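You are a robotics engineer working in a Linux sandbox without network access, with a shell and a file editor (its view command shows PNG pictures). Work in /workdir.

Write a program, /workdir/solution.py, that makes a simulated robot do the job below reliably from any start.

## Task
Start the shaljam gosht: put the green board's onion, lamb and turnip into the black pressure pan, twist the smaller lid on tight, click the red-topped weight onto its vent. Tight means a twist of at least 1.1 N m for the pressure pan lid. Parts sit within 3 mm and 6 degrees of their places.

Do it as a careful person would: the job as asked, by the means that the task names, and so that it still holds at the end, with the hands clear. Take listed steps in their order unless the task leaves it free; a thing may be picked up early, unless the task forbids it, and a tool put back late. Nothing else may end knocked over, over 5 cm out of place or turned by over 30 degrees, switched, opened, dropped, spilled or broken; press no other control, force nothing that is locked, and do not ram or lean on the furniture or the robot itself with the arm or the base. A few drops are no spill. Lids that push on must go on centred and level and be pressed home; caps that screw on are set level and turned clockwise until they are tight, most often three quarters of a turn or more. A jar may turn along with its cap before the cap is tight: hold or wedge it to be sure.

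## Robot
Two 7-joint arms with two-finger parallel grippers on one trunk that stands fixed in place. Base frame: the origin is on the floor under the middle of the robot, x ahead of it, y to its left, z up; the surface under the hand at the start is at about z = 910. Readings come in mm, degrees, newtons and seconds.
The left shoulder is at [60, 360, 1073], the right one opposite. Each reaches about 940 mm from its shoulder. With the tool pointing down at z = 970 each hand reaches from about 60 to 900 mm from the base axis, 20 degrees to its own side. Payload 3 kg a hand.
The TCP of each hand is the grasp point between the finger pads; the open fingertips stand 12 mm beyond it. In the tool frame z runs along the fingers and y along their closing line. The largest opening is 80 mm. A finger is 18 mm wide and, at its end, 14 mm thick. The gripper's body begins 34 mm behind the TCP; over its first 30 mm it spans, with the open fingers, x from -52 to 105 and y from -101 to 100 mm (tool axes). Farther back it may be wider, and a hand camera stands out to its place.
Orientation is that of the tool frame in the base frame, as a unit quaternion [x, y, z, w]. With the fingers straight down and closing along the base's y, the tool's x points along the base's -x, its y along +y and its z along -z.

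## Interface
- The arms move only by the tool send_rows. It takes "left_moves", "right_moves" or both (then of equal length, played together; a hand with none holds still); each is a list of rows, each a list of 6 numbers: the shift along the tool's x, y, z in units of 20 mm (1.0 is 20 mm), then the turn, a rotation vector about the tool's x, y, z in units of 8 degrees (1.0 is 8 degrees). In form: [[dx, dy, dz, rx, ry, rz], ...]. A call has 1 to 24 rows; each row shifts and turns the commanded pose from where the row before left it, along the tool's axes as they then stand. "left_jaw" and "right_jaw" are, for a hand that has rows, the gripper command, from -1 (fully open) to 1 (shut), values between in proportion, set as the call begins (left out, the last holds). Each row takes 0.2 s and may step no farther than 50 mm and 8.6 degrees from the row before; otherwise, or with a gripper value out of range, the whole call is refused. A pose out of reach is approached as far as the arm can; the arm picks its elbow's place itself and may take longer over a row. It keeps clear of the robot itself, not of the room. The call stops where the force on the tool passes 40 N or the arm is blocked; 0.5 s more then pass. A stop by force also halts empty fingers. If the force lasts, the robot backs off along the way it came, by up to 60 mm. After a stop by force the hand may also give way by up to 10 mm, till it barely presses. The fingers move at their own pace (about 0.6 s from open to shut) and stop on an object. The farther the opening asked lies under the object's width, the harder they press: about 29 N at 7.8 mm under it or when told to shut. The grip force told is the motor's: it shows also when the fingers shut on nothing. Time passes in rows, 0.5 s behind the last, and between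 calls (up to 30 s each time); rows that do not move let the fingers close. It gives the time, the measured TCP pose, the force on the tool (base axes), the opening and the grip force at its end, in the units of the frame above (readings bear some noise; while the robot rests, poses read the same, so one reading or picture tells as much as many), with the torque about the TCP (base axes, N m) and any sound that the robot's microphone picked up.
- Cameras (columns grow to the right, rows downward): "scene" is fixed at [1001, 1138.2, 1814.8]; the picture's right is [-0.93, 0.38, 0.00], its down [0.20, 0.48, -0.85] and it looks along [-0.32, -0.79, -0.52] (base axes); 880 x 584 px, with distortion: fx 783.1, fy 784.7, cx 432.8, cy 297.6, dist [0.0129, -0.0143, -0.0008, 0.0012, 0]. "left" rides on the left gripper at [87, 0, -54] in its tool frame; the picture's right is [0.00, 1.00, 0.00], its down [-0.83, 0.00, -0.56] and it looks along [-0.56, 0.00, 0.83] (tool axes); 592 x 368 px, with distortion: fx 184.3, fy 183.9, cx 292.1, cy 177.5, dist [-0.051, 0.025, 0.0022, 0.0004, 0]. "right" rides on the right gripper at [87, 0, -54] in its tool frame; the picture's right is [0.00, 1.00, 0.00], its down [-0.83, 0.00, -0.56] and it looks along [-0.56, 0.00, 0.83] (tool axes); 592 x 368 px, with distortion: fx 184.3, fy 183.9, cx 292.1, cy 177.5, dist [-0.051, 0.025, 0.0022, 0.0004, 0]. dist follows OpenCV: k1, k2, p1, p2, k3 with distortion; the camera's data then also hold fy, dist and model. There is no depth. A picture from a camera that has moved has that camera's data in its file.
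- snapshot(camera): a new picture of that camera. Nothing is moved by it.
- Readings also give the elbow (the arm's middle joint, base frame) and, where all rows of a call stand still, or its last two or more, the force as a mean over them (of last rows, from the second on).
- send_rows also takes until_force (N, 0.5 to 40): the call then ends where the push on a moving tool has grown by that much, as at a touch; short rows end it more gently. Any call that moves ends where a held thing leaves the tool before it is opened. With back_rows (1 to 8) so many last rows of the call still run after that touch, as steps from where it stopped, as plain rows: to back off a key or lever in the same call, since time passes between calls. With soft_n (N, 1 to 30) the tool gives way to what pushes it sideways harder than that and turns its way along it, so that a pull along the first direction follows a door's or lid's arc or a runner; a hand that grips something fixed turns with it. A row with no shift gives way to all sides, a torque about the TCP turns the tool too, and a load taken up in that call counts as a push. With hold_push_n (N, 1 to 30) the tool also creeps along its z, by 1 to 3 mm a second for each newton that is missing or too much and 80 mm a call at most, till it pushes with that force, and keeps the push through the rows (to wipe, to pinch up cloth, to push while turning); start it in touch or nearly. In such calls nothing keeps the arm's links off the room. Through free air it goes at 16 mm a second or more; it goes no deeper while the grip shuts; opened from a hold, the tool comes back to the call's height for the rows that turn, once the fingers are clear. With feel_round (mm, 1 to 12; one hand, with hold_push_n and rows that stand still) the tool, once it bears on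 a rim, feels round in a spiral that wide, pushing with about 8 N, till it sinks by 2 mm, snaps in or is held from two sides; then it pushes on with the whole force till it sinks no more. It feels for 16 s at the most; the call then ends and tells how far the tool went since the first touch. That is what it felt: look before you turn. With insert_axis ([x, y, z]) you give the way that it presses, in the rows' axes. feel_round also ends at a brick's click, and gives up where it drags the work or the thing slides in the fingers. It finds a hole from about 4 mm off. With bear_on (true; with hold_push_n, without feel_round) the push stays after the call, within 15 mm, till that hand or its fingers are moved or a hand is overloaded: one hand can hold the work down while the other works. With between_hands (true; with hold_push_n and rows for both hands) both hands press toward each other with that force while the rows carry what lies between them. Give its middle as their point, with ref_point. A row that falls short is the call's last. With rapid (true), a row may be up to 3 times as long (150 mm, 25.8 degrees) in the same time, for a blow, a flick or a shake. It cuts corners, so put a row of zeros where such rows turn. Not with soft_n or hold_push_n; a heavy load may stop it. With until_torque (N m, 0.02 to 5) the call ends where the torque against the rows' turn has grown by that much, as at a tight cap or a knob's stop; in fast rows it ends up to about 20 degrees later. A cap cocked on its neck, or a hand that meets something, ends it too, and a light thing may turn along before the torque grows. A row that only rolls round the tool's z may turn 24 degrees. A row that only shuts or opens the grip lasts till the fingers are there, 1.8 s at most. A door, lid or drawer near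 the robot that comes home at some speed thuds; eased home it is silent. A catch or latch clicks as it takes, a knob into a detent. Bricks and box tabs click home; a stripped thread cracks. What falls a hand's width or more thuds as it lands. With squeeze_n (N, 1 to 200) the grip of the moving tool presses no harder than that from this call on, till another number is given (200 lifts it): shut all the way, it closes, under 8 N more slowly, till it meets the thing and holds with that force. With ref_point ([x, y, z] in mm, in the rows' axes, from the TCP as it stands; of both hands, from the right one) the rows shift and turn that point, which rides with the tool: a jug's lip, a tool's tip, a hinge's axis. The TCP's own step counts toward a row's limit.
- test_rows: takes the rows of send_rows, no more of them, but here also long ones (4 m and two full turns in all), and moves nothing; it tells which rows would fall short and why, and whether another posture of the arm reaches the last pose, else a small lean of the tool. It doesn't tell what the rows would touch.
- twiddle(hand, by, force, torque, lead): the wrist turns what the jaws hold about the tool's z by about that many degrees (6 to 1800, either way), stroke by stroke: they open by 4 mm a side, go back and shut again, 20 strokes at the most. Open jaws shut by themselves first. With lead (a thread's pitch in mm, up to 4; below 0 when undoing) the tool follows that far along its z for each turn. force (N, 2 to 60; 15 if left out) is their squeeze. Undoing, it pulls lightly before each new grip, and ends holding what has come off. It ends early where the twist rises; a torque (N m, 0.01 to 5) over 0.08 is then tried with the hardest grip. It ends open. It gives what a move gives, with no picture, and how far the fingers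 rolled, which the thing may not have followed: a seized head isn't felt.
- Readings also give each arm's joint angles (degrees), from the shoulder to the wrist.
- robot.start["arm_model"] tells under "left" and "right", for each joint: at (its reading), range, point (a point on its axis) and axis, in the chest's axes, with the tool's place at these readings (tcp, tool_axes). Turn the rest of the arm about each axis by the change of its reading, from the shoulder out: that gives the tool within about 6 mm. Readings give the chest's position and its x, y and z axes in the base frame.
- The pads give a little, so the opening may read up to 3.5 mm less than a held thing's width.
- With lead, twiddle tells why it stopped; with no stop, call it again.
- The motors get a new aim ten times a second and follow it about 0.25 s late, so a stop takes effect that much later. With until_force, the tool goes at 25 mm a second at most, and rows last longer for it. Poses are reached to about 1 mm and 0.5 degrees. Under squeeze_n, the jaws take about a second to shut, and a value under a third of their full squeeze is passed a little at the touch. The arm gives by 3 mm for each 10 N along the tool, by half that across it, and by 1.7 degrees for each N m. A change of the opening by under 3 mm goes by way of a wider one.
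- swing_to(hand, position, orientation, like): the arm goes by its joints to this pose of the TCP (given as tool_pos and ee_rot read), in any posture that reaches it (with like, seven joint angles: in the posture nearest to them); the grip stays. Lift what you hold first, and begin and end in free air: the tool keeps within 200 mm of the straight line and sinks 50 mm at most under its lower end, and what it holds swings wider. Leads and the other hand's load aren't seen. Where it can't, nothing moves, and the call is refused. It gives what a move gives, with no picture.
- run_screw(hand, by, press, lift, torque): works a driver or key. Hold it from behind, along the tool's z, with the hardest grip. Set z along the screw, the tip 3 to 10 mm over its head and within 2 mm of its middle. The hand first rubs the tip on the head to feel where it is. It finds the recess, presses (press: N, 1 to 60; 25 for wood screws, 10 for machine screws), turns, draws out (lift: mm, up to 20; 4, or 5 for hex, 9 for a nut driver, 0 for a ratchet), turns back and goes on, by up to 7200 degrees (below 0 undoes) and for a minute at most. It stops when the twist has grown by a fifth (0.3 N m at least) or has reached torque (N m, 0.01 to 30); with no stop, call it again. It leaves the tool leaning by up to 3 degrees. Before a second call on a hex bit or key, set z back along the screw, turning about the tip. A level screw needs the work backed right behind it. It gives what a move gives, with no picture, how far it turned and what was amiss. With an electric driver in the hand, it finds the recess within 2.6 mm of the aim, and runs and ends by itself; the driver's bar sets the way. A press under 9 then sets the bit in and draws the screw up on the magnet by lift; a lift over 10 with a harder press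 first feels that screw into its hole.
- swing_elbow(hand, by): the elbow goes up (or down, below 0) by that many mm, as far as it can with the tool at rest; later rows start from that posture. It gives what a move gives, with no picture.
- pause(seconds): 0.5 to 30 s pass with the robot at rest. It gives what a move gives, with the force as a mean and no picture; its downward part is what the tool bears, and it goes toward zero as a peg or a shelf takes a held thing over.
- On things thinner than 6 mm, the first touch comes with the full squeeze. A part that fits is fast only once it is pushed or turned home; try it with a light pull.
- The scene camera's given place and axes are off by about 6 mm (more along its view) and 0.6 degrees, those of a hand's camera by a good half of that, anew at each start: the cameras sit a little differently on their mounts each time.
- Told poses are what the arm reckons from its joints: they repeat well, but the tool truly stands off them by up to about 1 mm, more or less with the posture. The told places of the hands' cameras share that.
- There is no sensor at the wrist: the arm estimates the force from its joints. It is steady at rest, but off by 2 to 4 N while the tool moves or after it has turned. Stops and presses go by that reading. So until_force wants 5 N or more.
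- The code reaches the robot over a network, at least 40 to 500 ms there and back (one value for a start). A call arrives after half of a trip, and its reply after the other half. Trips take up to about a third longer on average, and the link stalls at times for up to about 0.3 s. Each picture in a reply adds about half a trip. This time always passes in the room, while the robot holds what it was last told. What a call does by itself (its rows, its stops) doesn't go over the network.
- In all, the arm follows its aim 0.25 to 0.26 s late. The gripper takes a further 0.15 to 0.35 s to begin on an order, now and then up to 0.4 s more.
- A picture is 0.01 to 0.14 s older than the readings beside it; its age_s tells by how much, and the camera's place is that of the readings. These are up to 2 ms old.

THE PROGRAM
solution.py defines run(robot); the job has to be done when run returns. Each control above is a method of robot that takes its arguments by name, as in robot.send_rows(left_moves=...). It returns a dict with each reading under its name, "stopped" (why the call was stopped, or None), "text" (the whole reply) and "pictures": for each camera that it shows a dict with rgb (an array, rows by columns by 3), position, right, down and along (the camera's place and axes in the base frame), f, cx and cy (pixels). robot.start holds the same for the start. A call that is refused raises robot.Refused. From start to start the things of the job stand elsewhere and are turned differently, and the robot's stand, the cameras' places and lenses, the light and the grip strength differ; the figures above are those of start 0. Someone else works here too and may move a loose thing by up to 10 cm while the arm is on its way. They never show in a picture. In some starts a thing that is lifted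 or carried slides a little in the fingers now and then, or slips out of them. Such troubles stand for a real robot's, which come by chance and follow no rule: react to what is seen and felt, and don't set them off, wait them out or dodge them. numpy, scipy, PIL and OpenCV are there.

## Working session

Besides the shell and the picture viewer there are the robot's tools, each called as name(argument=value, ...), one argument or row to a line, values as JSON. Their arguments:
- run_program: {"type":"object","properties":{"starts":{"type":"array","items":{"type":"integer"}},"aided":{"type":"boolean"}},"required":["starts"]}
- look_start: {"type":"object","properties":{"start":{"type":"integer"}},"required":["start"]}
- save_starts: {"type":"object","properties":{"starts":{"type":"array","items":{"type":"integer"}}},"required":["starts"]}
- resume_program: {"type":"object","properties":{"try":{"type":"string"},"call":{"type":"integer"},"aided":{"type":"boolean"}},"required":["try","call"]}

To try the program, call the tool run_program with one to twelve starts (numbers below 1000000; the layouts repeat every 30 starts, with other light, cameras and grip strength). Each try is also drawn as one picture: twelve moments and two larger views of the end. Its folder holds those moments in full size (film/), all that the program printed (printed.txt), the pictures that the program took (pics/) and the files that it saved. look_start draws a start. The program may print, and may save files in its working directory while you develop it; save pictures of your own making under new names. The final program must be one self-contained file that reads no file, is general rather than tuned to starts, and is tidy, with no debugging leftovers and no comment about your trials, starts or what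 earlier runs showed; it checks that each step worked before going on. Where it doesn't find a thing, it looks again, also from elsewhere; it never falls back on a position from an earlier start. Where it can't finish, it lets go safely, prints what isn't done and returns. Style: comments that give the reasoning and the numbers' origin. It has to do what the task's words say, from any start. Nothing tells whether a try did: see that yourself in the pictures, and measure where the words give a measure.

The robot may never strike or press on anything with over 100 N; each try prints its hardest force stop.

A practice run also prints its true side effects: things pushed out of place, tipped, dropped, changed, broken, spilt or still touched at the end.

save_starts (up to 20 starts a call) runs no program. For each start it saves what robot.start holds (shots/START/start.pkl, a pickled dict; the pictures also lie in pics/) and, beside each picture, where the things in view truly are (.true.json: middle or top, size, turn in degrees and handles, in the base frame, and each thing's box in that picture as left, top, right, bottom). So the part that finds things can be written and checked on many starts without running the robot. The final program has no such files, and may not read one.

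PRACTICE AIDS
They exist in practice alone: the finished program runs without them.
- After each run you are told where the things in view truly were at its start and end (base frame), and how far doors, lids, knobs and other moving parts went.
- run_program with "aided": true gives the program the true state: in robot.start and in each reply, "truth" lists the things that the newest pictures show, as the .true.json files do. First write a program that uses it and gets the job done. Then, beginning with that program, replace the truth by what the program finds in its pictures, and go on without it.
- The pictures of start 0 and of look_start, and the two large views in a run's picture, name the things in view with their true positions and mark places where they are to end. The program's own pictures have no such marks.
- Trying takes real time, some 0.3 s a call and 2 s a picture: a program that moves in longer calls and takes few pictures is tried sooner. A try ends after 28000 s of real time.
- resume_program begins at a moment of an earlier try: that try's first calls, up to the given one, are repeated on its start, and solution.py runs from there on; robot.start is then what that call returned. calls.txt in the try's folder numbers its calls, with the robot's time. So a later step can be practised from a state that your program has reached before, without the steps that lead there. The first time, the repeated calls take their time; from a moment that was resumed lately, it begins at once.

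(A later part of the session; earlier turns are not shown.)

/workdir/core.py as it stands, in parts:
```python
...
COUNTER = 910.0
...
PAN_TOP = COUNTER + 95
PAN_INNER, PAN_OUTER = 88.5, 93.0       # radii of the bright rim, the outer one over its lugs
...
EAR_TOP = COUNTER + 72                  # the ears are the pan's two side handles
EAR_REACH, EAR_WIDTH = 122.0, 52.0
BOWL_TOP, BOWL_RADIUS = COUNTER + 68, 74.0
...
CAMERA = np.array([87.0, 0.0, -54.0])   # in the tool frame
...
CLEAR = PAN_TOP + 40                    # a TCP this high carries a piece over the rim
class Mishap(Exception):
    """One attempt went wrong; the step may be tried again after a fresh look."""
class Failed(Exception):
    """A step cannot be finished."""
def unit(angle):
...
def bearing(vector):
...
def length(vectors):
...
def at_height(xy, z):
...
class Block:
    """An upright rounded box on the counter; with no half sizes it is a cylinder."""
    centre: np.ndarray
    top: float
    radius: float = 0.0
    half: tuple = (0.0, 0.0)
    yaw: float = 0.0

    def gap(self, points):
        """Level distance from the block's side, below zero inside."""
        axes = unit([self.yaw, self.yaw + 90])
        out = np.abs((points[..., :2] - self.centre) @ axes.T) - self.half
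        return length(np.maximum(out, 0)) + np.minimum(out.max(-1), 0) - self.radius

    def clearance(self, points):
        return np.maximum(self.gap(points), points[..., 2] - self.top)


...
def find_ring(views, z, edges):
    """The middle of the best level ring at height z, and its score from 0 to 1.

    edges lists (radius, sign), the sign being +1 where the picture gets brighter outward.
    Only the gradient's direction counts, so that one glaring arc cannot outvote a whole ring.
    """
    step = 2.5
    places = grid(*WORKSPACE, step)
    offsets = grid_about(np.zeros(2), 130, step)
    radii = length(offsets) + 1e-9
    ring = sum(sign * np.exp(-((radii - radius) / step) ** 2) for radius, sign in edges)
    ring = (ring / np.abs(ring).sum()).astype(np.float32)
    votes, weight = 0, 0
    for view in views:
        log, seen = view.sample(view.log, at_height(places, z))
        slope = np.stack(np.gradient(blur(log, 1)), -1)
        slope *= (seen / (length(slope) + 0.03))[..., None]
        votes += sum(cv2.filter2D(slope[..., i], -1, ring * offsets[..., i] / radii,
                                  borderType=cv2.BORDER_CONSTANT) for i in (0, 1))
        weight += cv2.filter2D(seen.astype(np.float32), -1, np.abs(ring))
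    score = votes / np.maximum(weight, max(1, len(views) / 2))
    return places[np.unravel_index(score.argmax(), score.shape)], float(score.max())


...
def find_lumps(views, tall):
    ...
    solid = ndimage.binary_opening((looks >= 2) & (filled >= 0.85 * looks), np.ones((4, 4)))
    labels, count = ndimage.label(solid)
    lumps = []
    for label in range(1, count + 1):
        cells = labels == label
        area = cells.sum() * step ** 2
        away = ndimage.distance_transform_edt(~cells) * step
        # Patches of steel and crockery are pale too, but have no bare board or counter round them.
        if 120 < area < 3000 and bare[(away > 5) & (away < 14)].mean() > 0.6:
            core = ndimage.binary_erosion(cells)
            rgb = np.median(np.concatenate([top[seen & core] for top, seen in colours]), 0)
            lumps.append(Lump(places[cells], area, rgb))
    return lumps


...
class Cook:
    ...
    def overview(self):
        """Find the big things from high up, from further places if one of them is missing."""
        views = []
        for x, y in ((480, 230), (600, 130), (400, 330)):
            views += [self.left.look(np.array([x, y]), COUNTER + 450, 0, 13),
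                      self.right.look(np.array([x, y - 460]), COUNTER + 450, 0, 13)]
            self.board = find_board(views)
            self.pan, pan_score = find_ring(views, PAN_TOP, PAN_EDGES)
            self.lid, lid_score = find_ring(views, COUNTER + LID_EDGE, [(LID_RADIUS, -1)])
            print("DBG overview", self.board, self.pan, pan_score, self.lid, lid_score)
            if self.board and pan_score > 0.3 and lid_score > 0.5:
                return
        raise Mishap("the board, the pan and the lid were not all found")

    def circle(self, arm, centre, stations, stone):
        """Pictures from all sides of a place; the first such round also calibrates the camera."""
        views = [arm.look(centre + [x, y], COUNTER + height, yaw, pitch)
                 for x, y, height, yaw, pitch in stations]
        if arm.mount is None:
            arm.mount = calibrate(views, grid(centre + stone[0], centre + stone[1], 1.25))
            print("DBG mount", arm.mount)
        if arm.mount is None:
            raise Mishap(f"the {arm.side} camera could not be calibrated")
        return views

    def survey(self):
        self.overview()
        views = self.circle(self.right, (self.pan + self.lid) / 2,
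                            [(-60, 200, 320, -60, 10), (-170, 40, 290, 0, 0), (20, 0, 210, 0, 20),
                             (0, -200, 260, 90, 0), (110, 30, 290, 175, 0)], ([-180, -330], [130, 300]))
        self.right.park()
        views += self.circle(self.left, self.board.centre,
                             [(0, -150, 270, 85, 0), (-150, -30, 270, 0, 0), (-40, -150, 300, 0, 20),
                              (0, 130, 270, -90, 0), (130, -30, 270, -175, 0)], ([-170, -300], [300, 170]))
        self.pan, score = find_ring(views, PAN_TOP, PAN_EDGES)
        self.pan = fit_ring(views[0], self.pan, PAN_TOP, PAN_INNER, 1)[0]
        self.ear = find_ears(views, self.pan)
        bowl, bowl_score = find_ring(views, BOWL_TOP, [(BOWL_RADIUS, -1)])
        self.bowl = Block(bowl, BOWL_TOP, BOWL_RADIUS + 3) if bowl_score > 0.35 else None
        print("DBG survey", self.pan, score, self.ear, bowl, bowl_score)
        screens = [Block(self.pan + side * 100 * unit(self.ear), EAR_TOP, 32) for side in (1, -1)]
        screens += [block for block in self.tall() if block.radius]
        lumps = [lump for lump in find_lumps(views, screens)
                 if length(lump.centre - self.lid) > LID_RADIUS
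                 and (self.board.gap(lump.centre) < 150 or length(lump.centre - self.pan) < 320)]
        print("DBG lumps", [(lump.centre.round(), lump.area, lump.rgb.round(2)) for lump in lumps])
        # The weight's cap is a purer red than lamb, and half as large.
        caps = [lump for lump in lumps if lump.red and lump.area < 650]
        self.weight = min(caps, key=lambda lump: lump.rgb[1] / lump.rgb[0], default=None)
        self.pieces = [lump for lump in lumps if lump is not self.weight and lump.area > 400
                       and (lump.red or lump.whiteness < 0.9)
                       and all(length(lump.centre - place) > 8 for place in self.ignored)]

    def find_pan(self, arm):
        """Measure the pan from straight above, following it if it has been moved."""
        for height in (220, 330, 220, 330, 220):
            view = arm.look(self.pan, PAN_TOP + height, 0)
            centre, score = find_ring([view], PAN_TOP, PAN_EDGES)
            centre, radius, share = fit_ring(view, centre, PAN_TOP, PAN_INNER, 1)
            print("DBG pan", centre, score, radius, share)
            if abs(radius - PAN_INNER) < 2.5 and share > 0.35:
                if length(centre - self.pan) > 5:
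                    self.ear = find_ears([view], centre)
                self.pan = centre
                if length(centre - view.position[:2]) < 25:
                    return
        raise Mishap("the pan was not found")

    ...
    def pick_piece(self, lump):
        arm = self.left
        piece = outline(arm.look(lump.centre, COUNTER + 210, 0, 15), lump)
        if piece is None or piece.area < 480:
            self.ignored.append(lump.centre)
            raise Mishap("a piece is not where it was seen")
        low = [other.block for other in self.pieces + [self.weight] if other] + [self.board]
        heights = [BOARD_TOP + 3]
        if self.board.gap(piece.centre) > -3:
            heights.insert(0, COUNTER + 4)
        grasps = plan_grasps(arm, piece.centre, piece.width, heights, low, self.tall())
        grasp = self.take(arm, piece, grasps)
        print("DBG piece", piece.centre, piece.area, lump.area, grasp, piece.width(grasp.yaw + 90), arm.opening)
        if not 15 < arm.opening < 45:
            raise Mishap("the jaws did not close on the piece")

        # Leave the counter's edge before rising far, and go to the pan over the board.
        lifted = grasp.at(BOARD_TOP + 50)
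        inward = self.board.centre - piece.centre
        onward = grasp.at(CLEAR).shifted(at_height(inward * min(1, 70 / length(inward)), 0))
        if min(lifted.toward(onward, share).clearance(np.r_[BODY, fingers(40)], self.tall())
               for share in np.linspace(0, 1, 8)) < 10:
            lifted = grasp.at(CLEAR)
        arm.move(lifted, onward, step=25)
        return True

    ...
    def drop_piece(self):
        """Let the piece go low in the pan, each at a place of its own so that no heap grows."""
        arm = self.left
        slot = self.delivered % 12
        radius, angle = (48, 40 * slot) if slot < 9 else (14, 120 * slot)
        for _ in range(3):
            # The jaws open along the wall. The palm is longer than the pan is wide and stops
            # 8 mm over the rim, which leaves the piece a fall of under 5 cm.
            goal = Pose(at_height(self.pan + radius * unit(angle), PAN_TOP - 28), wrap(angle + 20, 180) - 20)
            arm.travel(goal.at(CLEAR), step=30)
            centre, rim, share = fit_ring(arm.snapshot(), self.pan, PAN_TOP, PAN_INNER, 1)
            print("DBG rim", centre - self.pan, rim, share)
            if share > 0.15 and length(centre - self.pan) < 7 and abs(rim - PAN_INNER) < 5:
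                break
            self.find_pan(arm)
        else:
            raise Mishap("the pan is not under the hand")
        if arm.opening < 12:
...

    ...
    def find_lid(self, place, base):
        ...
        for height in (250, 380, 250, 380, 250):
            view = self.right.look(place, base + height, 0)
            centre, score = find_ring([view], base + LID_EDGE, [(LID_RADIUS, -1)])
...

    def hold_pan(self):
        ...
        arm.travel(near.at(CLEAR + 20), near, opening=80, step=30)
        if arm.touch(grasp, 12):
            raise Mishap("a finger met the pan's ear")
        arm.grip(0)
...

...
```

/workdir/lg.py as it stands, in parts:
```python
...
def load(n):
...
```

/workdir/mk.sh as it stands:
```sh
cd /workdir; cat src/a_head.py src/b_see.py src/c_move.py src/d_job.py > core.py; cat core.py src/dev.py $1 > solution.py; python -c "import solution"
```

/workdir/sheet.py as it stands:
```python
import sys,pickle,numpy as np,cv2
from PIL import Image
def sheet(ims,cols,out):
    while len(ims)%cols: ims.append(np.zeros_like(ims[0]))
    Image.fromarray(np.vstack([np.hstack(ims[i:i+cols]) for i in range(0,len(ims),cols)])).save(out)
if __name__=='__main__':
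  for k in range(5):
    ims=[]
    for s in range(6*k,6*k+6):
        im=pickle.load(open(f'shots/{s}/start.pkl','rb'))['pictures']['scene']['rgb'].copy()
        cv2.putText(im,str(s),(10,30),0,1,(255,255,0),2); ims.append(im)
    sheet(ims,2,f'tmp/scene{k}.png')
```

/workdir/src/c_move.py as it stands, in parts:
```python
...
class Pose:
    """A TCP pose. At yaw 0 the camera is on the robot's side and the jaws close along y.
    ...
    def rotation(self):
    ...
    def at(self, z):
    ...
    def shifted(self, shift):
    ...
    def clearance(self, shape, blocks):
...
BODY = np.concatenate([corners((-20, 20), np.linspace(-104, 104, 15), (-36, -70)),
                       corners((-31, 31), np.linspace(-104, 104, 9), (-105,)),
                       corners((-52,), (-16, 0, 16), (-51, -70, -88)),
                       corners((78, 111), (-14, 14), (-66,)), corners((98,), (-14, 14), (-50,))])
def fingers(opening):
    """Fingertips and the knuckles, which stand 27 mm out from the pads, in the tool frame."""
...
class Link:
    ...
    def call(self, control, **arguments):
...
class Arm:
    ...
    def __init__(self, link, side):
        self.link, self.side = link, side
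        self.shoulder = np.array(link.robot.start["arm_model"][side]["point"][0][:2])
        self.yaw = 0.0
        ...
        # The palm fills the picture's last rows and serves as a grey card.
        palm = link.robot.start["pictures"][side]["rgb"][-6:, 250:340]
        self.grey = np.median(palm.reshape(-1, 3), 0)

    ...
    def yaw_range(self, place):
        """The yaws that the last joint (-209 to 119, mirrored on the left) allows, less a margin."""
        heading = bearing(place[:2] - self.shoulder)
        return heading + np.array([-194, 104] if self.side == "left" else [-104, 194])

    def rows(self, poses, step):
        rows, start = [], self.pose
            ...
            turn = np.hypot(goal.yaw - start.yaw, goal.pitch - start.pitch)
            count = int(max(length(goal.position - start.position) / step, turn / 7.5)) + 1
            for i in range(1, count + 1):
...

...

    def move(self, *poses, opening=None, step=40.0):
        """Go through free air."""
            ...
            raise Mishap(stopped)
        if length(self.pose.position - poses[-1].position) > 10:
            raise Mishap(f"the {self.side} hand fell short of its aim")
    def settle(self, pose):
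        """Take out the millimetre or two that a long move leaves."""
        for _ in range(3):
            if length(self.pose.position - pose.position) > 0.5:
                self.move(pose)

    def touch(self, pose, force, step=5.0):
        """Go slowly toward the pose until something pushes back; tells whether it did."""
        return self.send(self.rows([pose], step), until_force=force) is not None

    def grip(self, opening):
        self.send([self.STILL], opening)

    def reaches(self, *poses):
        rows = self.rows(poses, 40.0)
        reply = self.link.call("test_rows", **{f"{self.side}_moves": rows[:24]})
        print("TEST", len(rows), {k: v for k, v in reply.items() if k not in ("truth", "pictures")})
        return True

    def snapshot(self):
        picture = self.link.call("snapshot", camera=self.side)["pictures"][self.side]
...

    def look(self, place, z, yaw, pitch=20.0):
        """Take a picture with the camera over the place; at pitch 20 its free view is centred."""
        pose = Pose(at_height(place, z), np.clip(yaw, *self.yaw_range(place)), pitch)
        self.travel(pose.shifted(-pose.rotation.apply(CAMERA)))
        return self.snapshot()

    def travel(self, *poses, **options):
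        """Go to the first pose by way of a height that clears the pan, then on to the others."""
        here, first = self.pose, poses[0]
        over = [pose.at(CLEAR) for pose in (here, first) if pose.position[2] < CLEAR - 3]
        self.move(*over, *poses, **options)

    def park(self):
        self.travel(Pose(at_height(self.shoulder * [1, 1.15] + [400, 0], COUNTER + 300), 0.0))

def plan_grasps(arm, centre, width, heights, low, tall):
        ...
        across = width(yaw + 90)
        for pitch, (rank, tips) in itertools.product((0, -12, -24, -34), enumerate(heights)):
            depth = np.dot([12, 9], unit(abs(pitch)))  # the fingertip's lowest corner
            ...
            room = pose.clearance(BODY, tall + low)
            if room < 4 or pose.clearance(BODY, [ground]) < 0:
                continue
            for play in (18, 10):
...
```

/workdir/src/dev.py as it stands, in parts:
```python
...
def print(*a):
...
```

View /workdir/tmp/a.png

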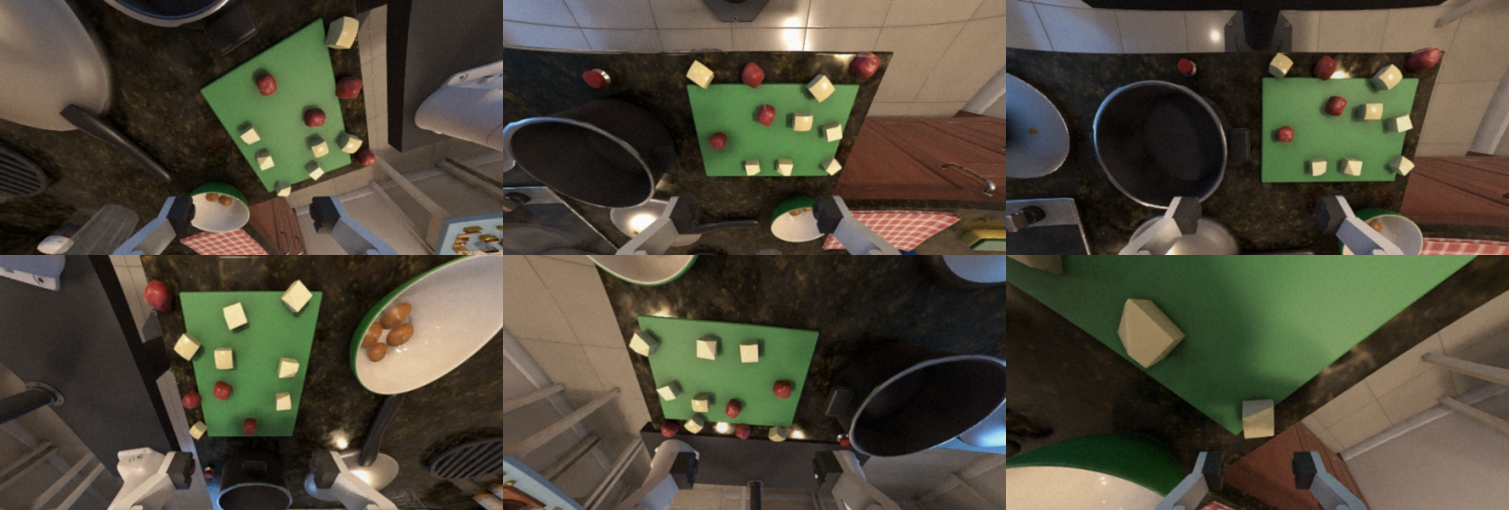

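```bash
cd /workdir; cat > ed.py <<'E'
def sub(f,a,b,c=None):
    """replace a by b; or, with c, the stretch from a up to (not including) b by c"""
    p='/workdir/src/'+f+'.py'; s=open(p).read()
    assert s.count(a)==1,(f,a,s.count(a))
    if c is None: s=s.replace(a,b)
    else:
        i=s.index(a); j=s.index(b,i+1) if b else len(s); s=s[:i]+c+s[j:]
    open(p,'w').write(s)
E
python - <<'E'
from ed import sub
sub('a_head','''    yaw: float = 0.0

    def gap''','''    yaw: float = 0.0
    wall: float = np.inf    # thickness, if it is hollow

    def gap''')
sub('a_head','''        return np.maximum(self.gap(points), points[..., 2] - self.top)''','''        gap = self.gap(points)
        return np.maximum(np.maximum(gap, -gap - self.wall), points[..., 2] - self.top)''')
sub('b_see',"max(1, len(views) / 2))","min(len(views), 1.5))")
sub('b_see',".mean() > 0.6:",".mean() > 0.3:")
sub('c_move','''    def rows(self, poses, step):''','''    def strain(self, pose):
        """How far the wrist would lie outside the shell round the shoulder that it reaches with ease.

        The wrist lies 207 mm behind the TCP and 88 mm to the side; the elbow's range keeps it
        between 213 and 719 mm from the shoulder.
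        """
        axis = pose.rotation.apply([0, 0, 1])
        arm = pose.position - 207 * axis - self.shoulder
        span = np.hypot(length(np.cross(arm, axis)) - 88, arm @ axis)
        return max(0, span - 695, 225 - span)

    def rows(self, poses, step, swing=7.5):''')
sub('c_move','turn / 7.5','turn / swing')
sub('c_move','''        self.shoulder = np.array(link.robot.start["arm_model"][side]["point"][0][:2])''','''        start = link.robot.start
        self.shoulder = np.add(start["chest position"], start["arm_model"][side]["point"][0])''')
sub('c_move','palm = link.robot.start[','palm = start[')
sub('c_move','bearing(place[:2] - self.shoulder)','bearing(place[:2] - self.shoulder[:2])')
sub('c_move','self.shoulder * [1, 1.15]','self.shoulder[:2] * [1, 1.15]')
sub('c_move','''opening=None, step=40.0):''','''opening=None, step=45.0, within=10.0):''')
sub('c_move','poses[-1].position) > 10:','poses[-1].position) > within:')
sub('c_move','    def reaches(','    def snapshot','''    def reaches(self, *poses):
        rows = self.rows(poses, 150, 30)
        return "every row is in reach" in self.link.call("test_rows", **{f"{self.side}_moves": rows})["text"]

''')
sub('c_move','    def look(','    def travel','''    def look(self, place, z, yaw, pitch=20.0):
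        """Take a picture with the camera over the place, at the nearest yaw that is in reach.

        At pitch 20 the part of the picture that the fingers leave free is centred on the place.
        """
        poses = [Pose(at_height(place, z), angle, pitch) for angle in np.arange(*self.yaw_range(place), 5.0)]
        poses = [pose.shifted(-pose.rotation.apply(CAMERA)) for pose in poses]
        # The picture carries the camera's true place, so falling a little short does no harm.
        self.travel(min(poses, key=lambda pose: 10 * self.strain(pose) + abs(pose.yaw - yaw)), within=80)
        return self.snapshot()

''')
sub('c_move','''        span = np.hypot(length(np.cross(arm, axis)) - 88, arm @ axis)
        return max(0, span - 695, 225 - span)''','''        span = np.hypot(length(np.cross(arm, axis)) - 88, arm @ axis)
        least, most = self.yaw_range(self.shoulder + arm)
        return max(0, span - 695, 225 - span, least - pose.yaw, pose.yaw - most)''')
sub('c_move','(0, -12, -24, -34)','(0, -12, 12, -24, 24, -34)')
sub('c_move','''            if room < 4 or pose.clearance(BODY, [ground]) < 0:
                continue''','''            if room < 4 or pose.clearance(BODY, [ground]) < 0 or arm.strain(pose) > 0:
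                continue''')
open('src/c_move.py','a').write('''def plan_drop(arm, pan, slot):
    """The lowest pose from which a piece can be let go at the slot without touching the pan.

    The palm is longer than the pan is wide and stops 8 mm over the rim, which leaves the piece a
    fall of about 5 cm. For a far pan the hand leans toward the shoulder and stays a little higher.
    """
    wall = [Block(pan, PAN_TOP, PAN_OUTER, wall=7)]
    hand, now = np.concatenate([BODY, fingers(44), fingers(44) + [0, 0, -12]]), arm.pose.yaw
    for place in (slot, (slot + pan) / 2, pan + 45 * unit(bearing(arm.shoulder[:2] - pan))):
        poses = [Pose(at_height(place, PAN_TOP - depth), yaw, pitch) for depth, yaw, pitch in
                 itertools.product((28, 20, 12, 4), np.arange(*arm.yaw_range(place), 10.0),
                                   (0, -10, 10, -20, 20, 30))]
        poses.sort(key=lambda pose: pose.position[2] + 0.1 * abs(pose.yaw - now) + 0.3 * abs(pose.pitch))
        for pose in poses:
            if not arm.strain(pose.at(CLEAR)) and pose.clearance(hand, wall) >= 7:
                return pose
    raise Failed("the pan is out of reach")


''')
sub('d_job','''                return
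        raise Mishap("the board,''','''                return views
        raise Mishap("the board,''')
sub('d_job','''        self.overview()
''','''        distant = self.overview()
''')
sub('d_job','find_ring(views, BOWL_TOP','find_ring(distant + views, BOWL_TOP')
sub('d_job','''            # The jaws open along''','''            arm.travel(goal.at(CLEAR)''','''            goal = plan_drop(arm, self.pan, self.pan + radius * unit(angle))
''')
sub('d_job','arm.look(self.pan, PAN_TOP + height, 0)','arm.look(self.pan, PAN_TOP + height, arm.yaw)')
sub('d_job','self.right.look(place, base + height, 0)','self.right.look(place, base + height, 90)')
sub('d_job','arm.look(lump.centre, COUNTER + 210, 0, 15)','arm.look(lump.centre, COUNTER + 210, arm.yaw / 2, 15)')
sub('d_job','''        self.find_pan(arm)
        grasp = Pose(at_height(self.pan + (EAR''','''        if arm.touch(grasp, 12):''','''        for _ in range(3):
            ear = self.pan + (EAR_REACH - 10) * unit(self.ear)
            grasp = Pose(at_height(ear, EAR_TOP - 4), self.ear - 180, -45)
            arm.travel(grasp.shifted(grasp.rotation.apply([0, 0, -95])), opening=80)
            before = self.pan
            self.find_pan(self.right)
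            if length(self.pan - before) < 2.5:
                break
''')
E
sh mk.sh
cat > t4.py <<'E'
from lg import *
import core
class Stop(Exception): pass
class Fake:
    class Refused(Exception): pass
    def __init__(s,n): s.start,s.log=load(n); s.i=0
    def __getattr__(s,n):
        def f(**k):
            if n!='snapshot':
                j=s.i+1
                while s.log[j+1][0]!='snapshot': j+=1
                return s.log[j][2]
            s.i+=1
            while s.log[s.i][0]!='snapshot': s.i+=1
            return s.log[s.i][2]
        return f
if __name__=='__main__':
    core.Arm.travel=lambda *a,**k:None
    c=core.Cook(Fake(sys.argv[1])); c.survey(); print(len(c.pieces))
E
python t4.py '011*' | tail -3
```

```text
DBG survey [ 505.13 -164.72] 0.7428405284881592 91.0 [702.5 202.5] 0.6841501593589783
DBG lumps [(array([380.,  10.]), 1012.0, array([1.17, 1.12, 0.83], dtype=float32)), (array([381.,  89.]), 1028.0, array([0.73, 0.35, 0.32], dtype=float32)), (array([ 382., -146.]), 372.0, array([0.68, 0.25, 0.24], dtype=float32)), (array([396., 193.]), 912.0, array([1.46, 1.45, 1.08], dtype=float32)), (array([443., 111.]), 1028.0, array([0.84, 0.45, 0.4 ], dtype=float32)), (array([453., 174.]), 904.0, array([1.45, 1.43, 1.06], dtype=float32)), (array([473., 231.]), 952.0, array([1.51, 1.61, 1.36], dtype=float32)), (array([494.,  23.]), 936.0, array([0.72, 0.38, 0.34], dtype=float32)), (array([556., 255.]), 1048.0, array([1.49, 1.53, 1.26], dtype=float32)), (array([558.,  88.]), 980.0, array([1.48, 1.51, 1.24], dtype=float32)), (array([558., 154.]), 1140.0, array([1.46, 1.54, 1.25], dtype=float32)), (array([783., -42.]), 192.0, array([0.26, 0.25, 0.22], dtype=float32))]
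10
```

run_program(
  starts=[6,9,28],
  aided=true,
)

```text
start 6: the program ran to its end; ended at 547 s after 306 calls; force stops 0; side effects: none; picture: runs/012_start6/film.png
truly, at the start (base frame, mm): black pressure pan middle [623.0, -210.0, 958.0], turned -89.0 degrees; onion wedge middle [509.0, 167.0, 932.0], turned 128.0 degrees; onion wedge middle [713.0, 88.0, 923.0], turned -93.0 degrees; onion wedge middle [468.0, 59.0, 923.0], turned -32.0 degrees; lamb morsel middle [585.0, 245.0, 932.0], turned 39.0 degrees; lamb morsel middle [649.0, 232.0, 932.0], turned -89.0 degrees; lamb morsel middle [610.0, 85.0, 933.0], turned 179.0 degrees; lamb morsel middle [595.0, 21.0, 932.0], turned -85.0 degrees; turnip cube middle [468.0, 110.0, 923.0], turned -80.0 degrees; turnip cube middle [657.0, 153.0, 931.0], turned -97.0 degrees; turnip cube middle [657.0, 87.0, 930.0], turned -82.0 degrees; turnip cube middle [677.0, 26.0, 931.0], turned -99.0 degrees; pressure pan lid middle [584.0, -466.0, 937.0], turned 1.0 degrees; vent weight middle [471.0, -201.0, 926.0], turned -54.0 degrees; green prep board middle [595.0, 120.0, 914.0], turned -90.0 degrees; onion end middle [784.0, 205.0, 929.0], turned 29.0 degrees
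truly, at the end (base frame, mm): black pressure pan middle [623.0, -208.0, 958.0], turned -90.0 degrees; lamb morsel middle [580.0, -224.0, 928.0], turned -8.0 degrees; lamb morsel middle [675.0, -247.0, 928.0], turned 137.0 degrees; lamb morsel middle [654.0, -271.0, 926.0], turned -124.0 degrees; lamb morsel middle [614.0, -234.0, 928.0], turned -49.0 degrees; turnip cube middle [616.0, -204.0, 948.0], turned -104.0 degrees; pressure pan lid middle [623.0, -208.0, 1020.0], turned 89.0 degrees; vent weight middle [568.0, -207.0, 1037.0], turned -55.0 degrees; front left knob middle [760.0, -500.0, 930.0], turned to 0.0 degrees (shut 0.0, open 240.0); green prep board middle [595.0, 120.0, 914.0], turned -90.0 degrees; oven mode dial middle [443.0, -630.0, 816.0], turned to 0.0 degrees (shut 0.0, open 270.0)
truly, parts that move: whistle weight slides from 0 (shut) to 6 (open) mm: -0 at the start, -0 to -0 on the way, -0 at the end; front left knob turns from 0 (shut) to 240 (open) degrees: 0 at the start, 0 to 0 on the way, 0 at the end; back left knob turns from 0 (shut) to 240 (open) degrees: 0 at the start, 0 to 0 on the way, 0 at the end; top pan unit pan drawer slides from 0 (shut) to 475 (open) mm: 0 at the start, 0 to 0 on the way, 0 at the end; oven mode dial turns from 0 (shut) to 270 (open) degrees: 0 at the start, 0 to 0 on the way, 0 at the end
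[155] Looking again: a piece is not where it was seen

start 9: the program ran to its end; ended at 438 s after 275 calls; force stops 0; side effects: gosht lamb broken; picture: runs/012_start9/film.png
truly, at the start (base frame, mm): black pressure pan middle [397.0, -76.0, 958.0], turned 90.0 degrees; onion wedge middle [333.0, 342.0, 928.0], turned -106.0 degrees; onion wedge middle [323.0, 273.0, 923.0], turned -99.0 degrees; onion wedge middle [398.0, 342.0, 932.0], turned -18.0 degrees; lamb morsel middle [395.0, 188.0, 932.0], turned 67.0 degrees; lamb morsel middle [510.0, 143.0, 932.0], turned 95.0 degrees; lamb morsel middle [327.0, 222.0, 924.0], turned 97.0 degrees; lamb morsel middle [557.0, 27.0, 923.0], turned 135.0 degrees; turnip cube middle [568.0, 190.0, 927.0], turned -112.0 degrees; turnip cube middle [512.0, 264.0, 931.0], turned -96.0 degrees; turnip cube middle [513.0, 199.0, 930.0], turned -81.0 degrees; turnip cube middle [323.0, 165.0, 922.0], turned -160.0 degrees; pressure pan lid middle [438.0, -387.0, 937.0], turned 83.0 degrees; vent weight middle [456.0, -235.0, 926.0], turned 8.0 degrees; scrap bowl middle [655.0, 305.0, 944.0], turned -90.0 degrees; onion end middle [634.0, 305.0, 929.0], turned 29.0 degrees
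truly, at the end (base frame, mm): black pressure pan middle [393.0, -76.0, 958.0], turned 89.0 degrees; lamb morsel middle [367.0, -116.0, 928.0], turned -110.0 degrees; lamb morsel middle [398.0, -120.0, 928.0], turned 101.0 degrees; lamb morsel middle [327.0, -93.0, 955.0], turned 17.0 degrees; lamb morsel middle [420.0, -141.0, 926.0], turned -65.0 degrees; turnip cube middle [339.0, -87.0, 928.0], turned 161.0 degrees; turnip cube middle [369.0, -81.0, 926.0], turned -14.0 degrees; pressure pan lid middle [393.0, -76.0, 1020.0], turned 89.0 degrees; vent weight middle [338.0, -75.0, 1037.0], turned -81.0 degrees; front left knob middle [610.0, -400.0, 930.0], turned to 0.0 degrees (shut 0.0, open 240.0); back left knob middle [610.0, -510.0, 930.0], turned to 0.0 degrees (shut 0.0, open 240.0); green prep board middle [451.0, 230.0, 914.0], turned -89.0 degrees; onion end middle [634.0, 305.0, 929.0], turned 29.0 degrees; scrap bowl middle [655.0, 305.0, 944.0], turned -90.0 degrees; onion end middle [655.0, 328.0, 930.0], turned -11.0 degrees; onion end middle [655.0, 281.0, 930.0], turned -90.0 degrees
truly, parts that move: whistle weight slides from 0 (shut) to 6 (open) mm: -0 at the start, -0 to -0 on the way, -0 at the end; front left knob turns from 0 (shut) to 240 (open) degrees: 0 at the start, 0 to 0 on the way, 0 at the end; back left knob turns from 0 (shut) to 240 (open) degrees: 0 at the start, 0 to 0 on the way, 0 at the end; top pan unit pan drawer slides from 0 (shut) to 475 (open) mm: 0 at the start, 0 to 0 on the way, 0 at the end

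start 28: the program ran to its end; ended at 804 s after 426 calls; force stops 0; side effects: gosht lamb broken; gosht lamb broken; picture: runs/012_start28/film.png
truly, at the start (base frame, mm): black pressure pan middle [519.0, 34.0, 958.0], turned -90.0 degrees; onion wedge middle [379.0, 423.0, 928.0], turned -149.0 degrees; onion wedge middle [375.0, 195.0, 923.0], turned -137.0 degrees; onion wedge middle [461.0, 329.0, 932.0], turned -62.0 degrees; lamb morsel middle [499.0, 440.0, 932.0], turned 29.0 degrees; lamb morsel middle [442.0, 381.0, 932.0], turned 141.0 degrees; lamb morsel middle [368.0, 299.0, 924.0], turned -171.0 degrees; lamb morsel middle [495.0, 221.0, 932.0], turned -85.0 degrees; turnip cube middle [563.0, 436.0, 931.0], turned 132.0 degrees; turnip cube middle [557.0, 353.0, 931.0], turned -97.0 degrees; turnip cube middle [557.0, 287.0, 930.0], turned -82.0 degrees; turnip cube middle [392.0, 63.0, 922.0], turned 4.0 degrees; pressure pan lid middle [495.0, -298.0, 937.0], turned 84.0 degrees; vent weight middle [508.0, -133.0, 926.0], turned -105.0 degrees; green prep board middle [495.0, 320.0, 914.0], turned -90.0 degrees; scrap bowl middle [705.0, 405.0, 944.0], turned -90.0 degrees
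truly, at the end (base frame, mm): black pressure pan middle [519.0, 34.0, 958.0], turned -90.0 degrees; onion wedge middle [379.0, 423.0, 928.0], turned -149.0 degrees; onion wedge middle [567.0, 37.0, 928.0], turned 178.0 degrees; onion wedge middle [560.0, 75.0, 928.0], turned -101.0 degrees; lamb morsel middle [491.0, -6.0, 928.0], turned 61.0 degrees; lamb morsel middle [470.0, 51.0, 928.0], turned 161.0 degrees; lamb morsel middle [494.0, 75.0, 929.0], turned 121.0 degrees; lamb morsel middle [472.0, 19.0, 928.0], turned -161.0 degrees; turnip cube middle [531.0, 35.0, 927.0], turned 134.0 degrees; turnip cube middle [525.0, 83.0, 927.0], turned 173.0 degrees; turnip cube middle [560.0, -19.0, 928.0], turned -109.0 degrees; turnip cube middle [524.0, -25.0, 927.0], turned 99.0 degrees; pressure pan lid middle [495.0, -298.0, 937.0], turned 84.0 degrees; vent weight middle [508.0, -133.0, 926.0], turned -105.0 degrees; green prep board middle [495.0, 320.0, 914.0], turned -90.0 degrees; back left knob middle [660.0, -410.0, 930.0], turned to 0.0 degrees (shut 0.0, open 240.0)
truly, parts that move: front left knob turns from 0 (shut) to 240 (open) degrees: 0 at the start, 0 to 0 on the way, 0 at the end; whistle weight slides from 0 (shut) to 6 (open) mm: -0 at the start, -0 to -0 on the way, -0 at the end; back left knob turns from 0 (shut) to 240 (open) degrees: 0 at the start, 0 to 0 on the way, 0 at the end; top pan unit pan drawer slides from 0 (shut) to 475 (open) mm: 0 at the start, 0 to 0 on the way, 0 at the end
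[172] Looking again: the thing was moved while the hand came
[208] Looking again: a finger met something on the way down
[243] Looking again: the thing was moved while the hand came
[280] Looking again: a finger met something on the way down
[317] Looking again: a finger met something on the way down
[352] Looking again: the thing was moved while the hand came
[387] Looking again: the thing was moved while the hand came
[422] Looking again: the thing was moved while the hand came
[426] Not done: too many attempts went wrong
```

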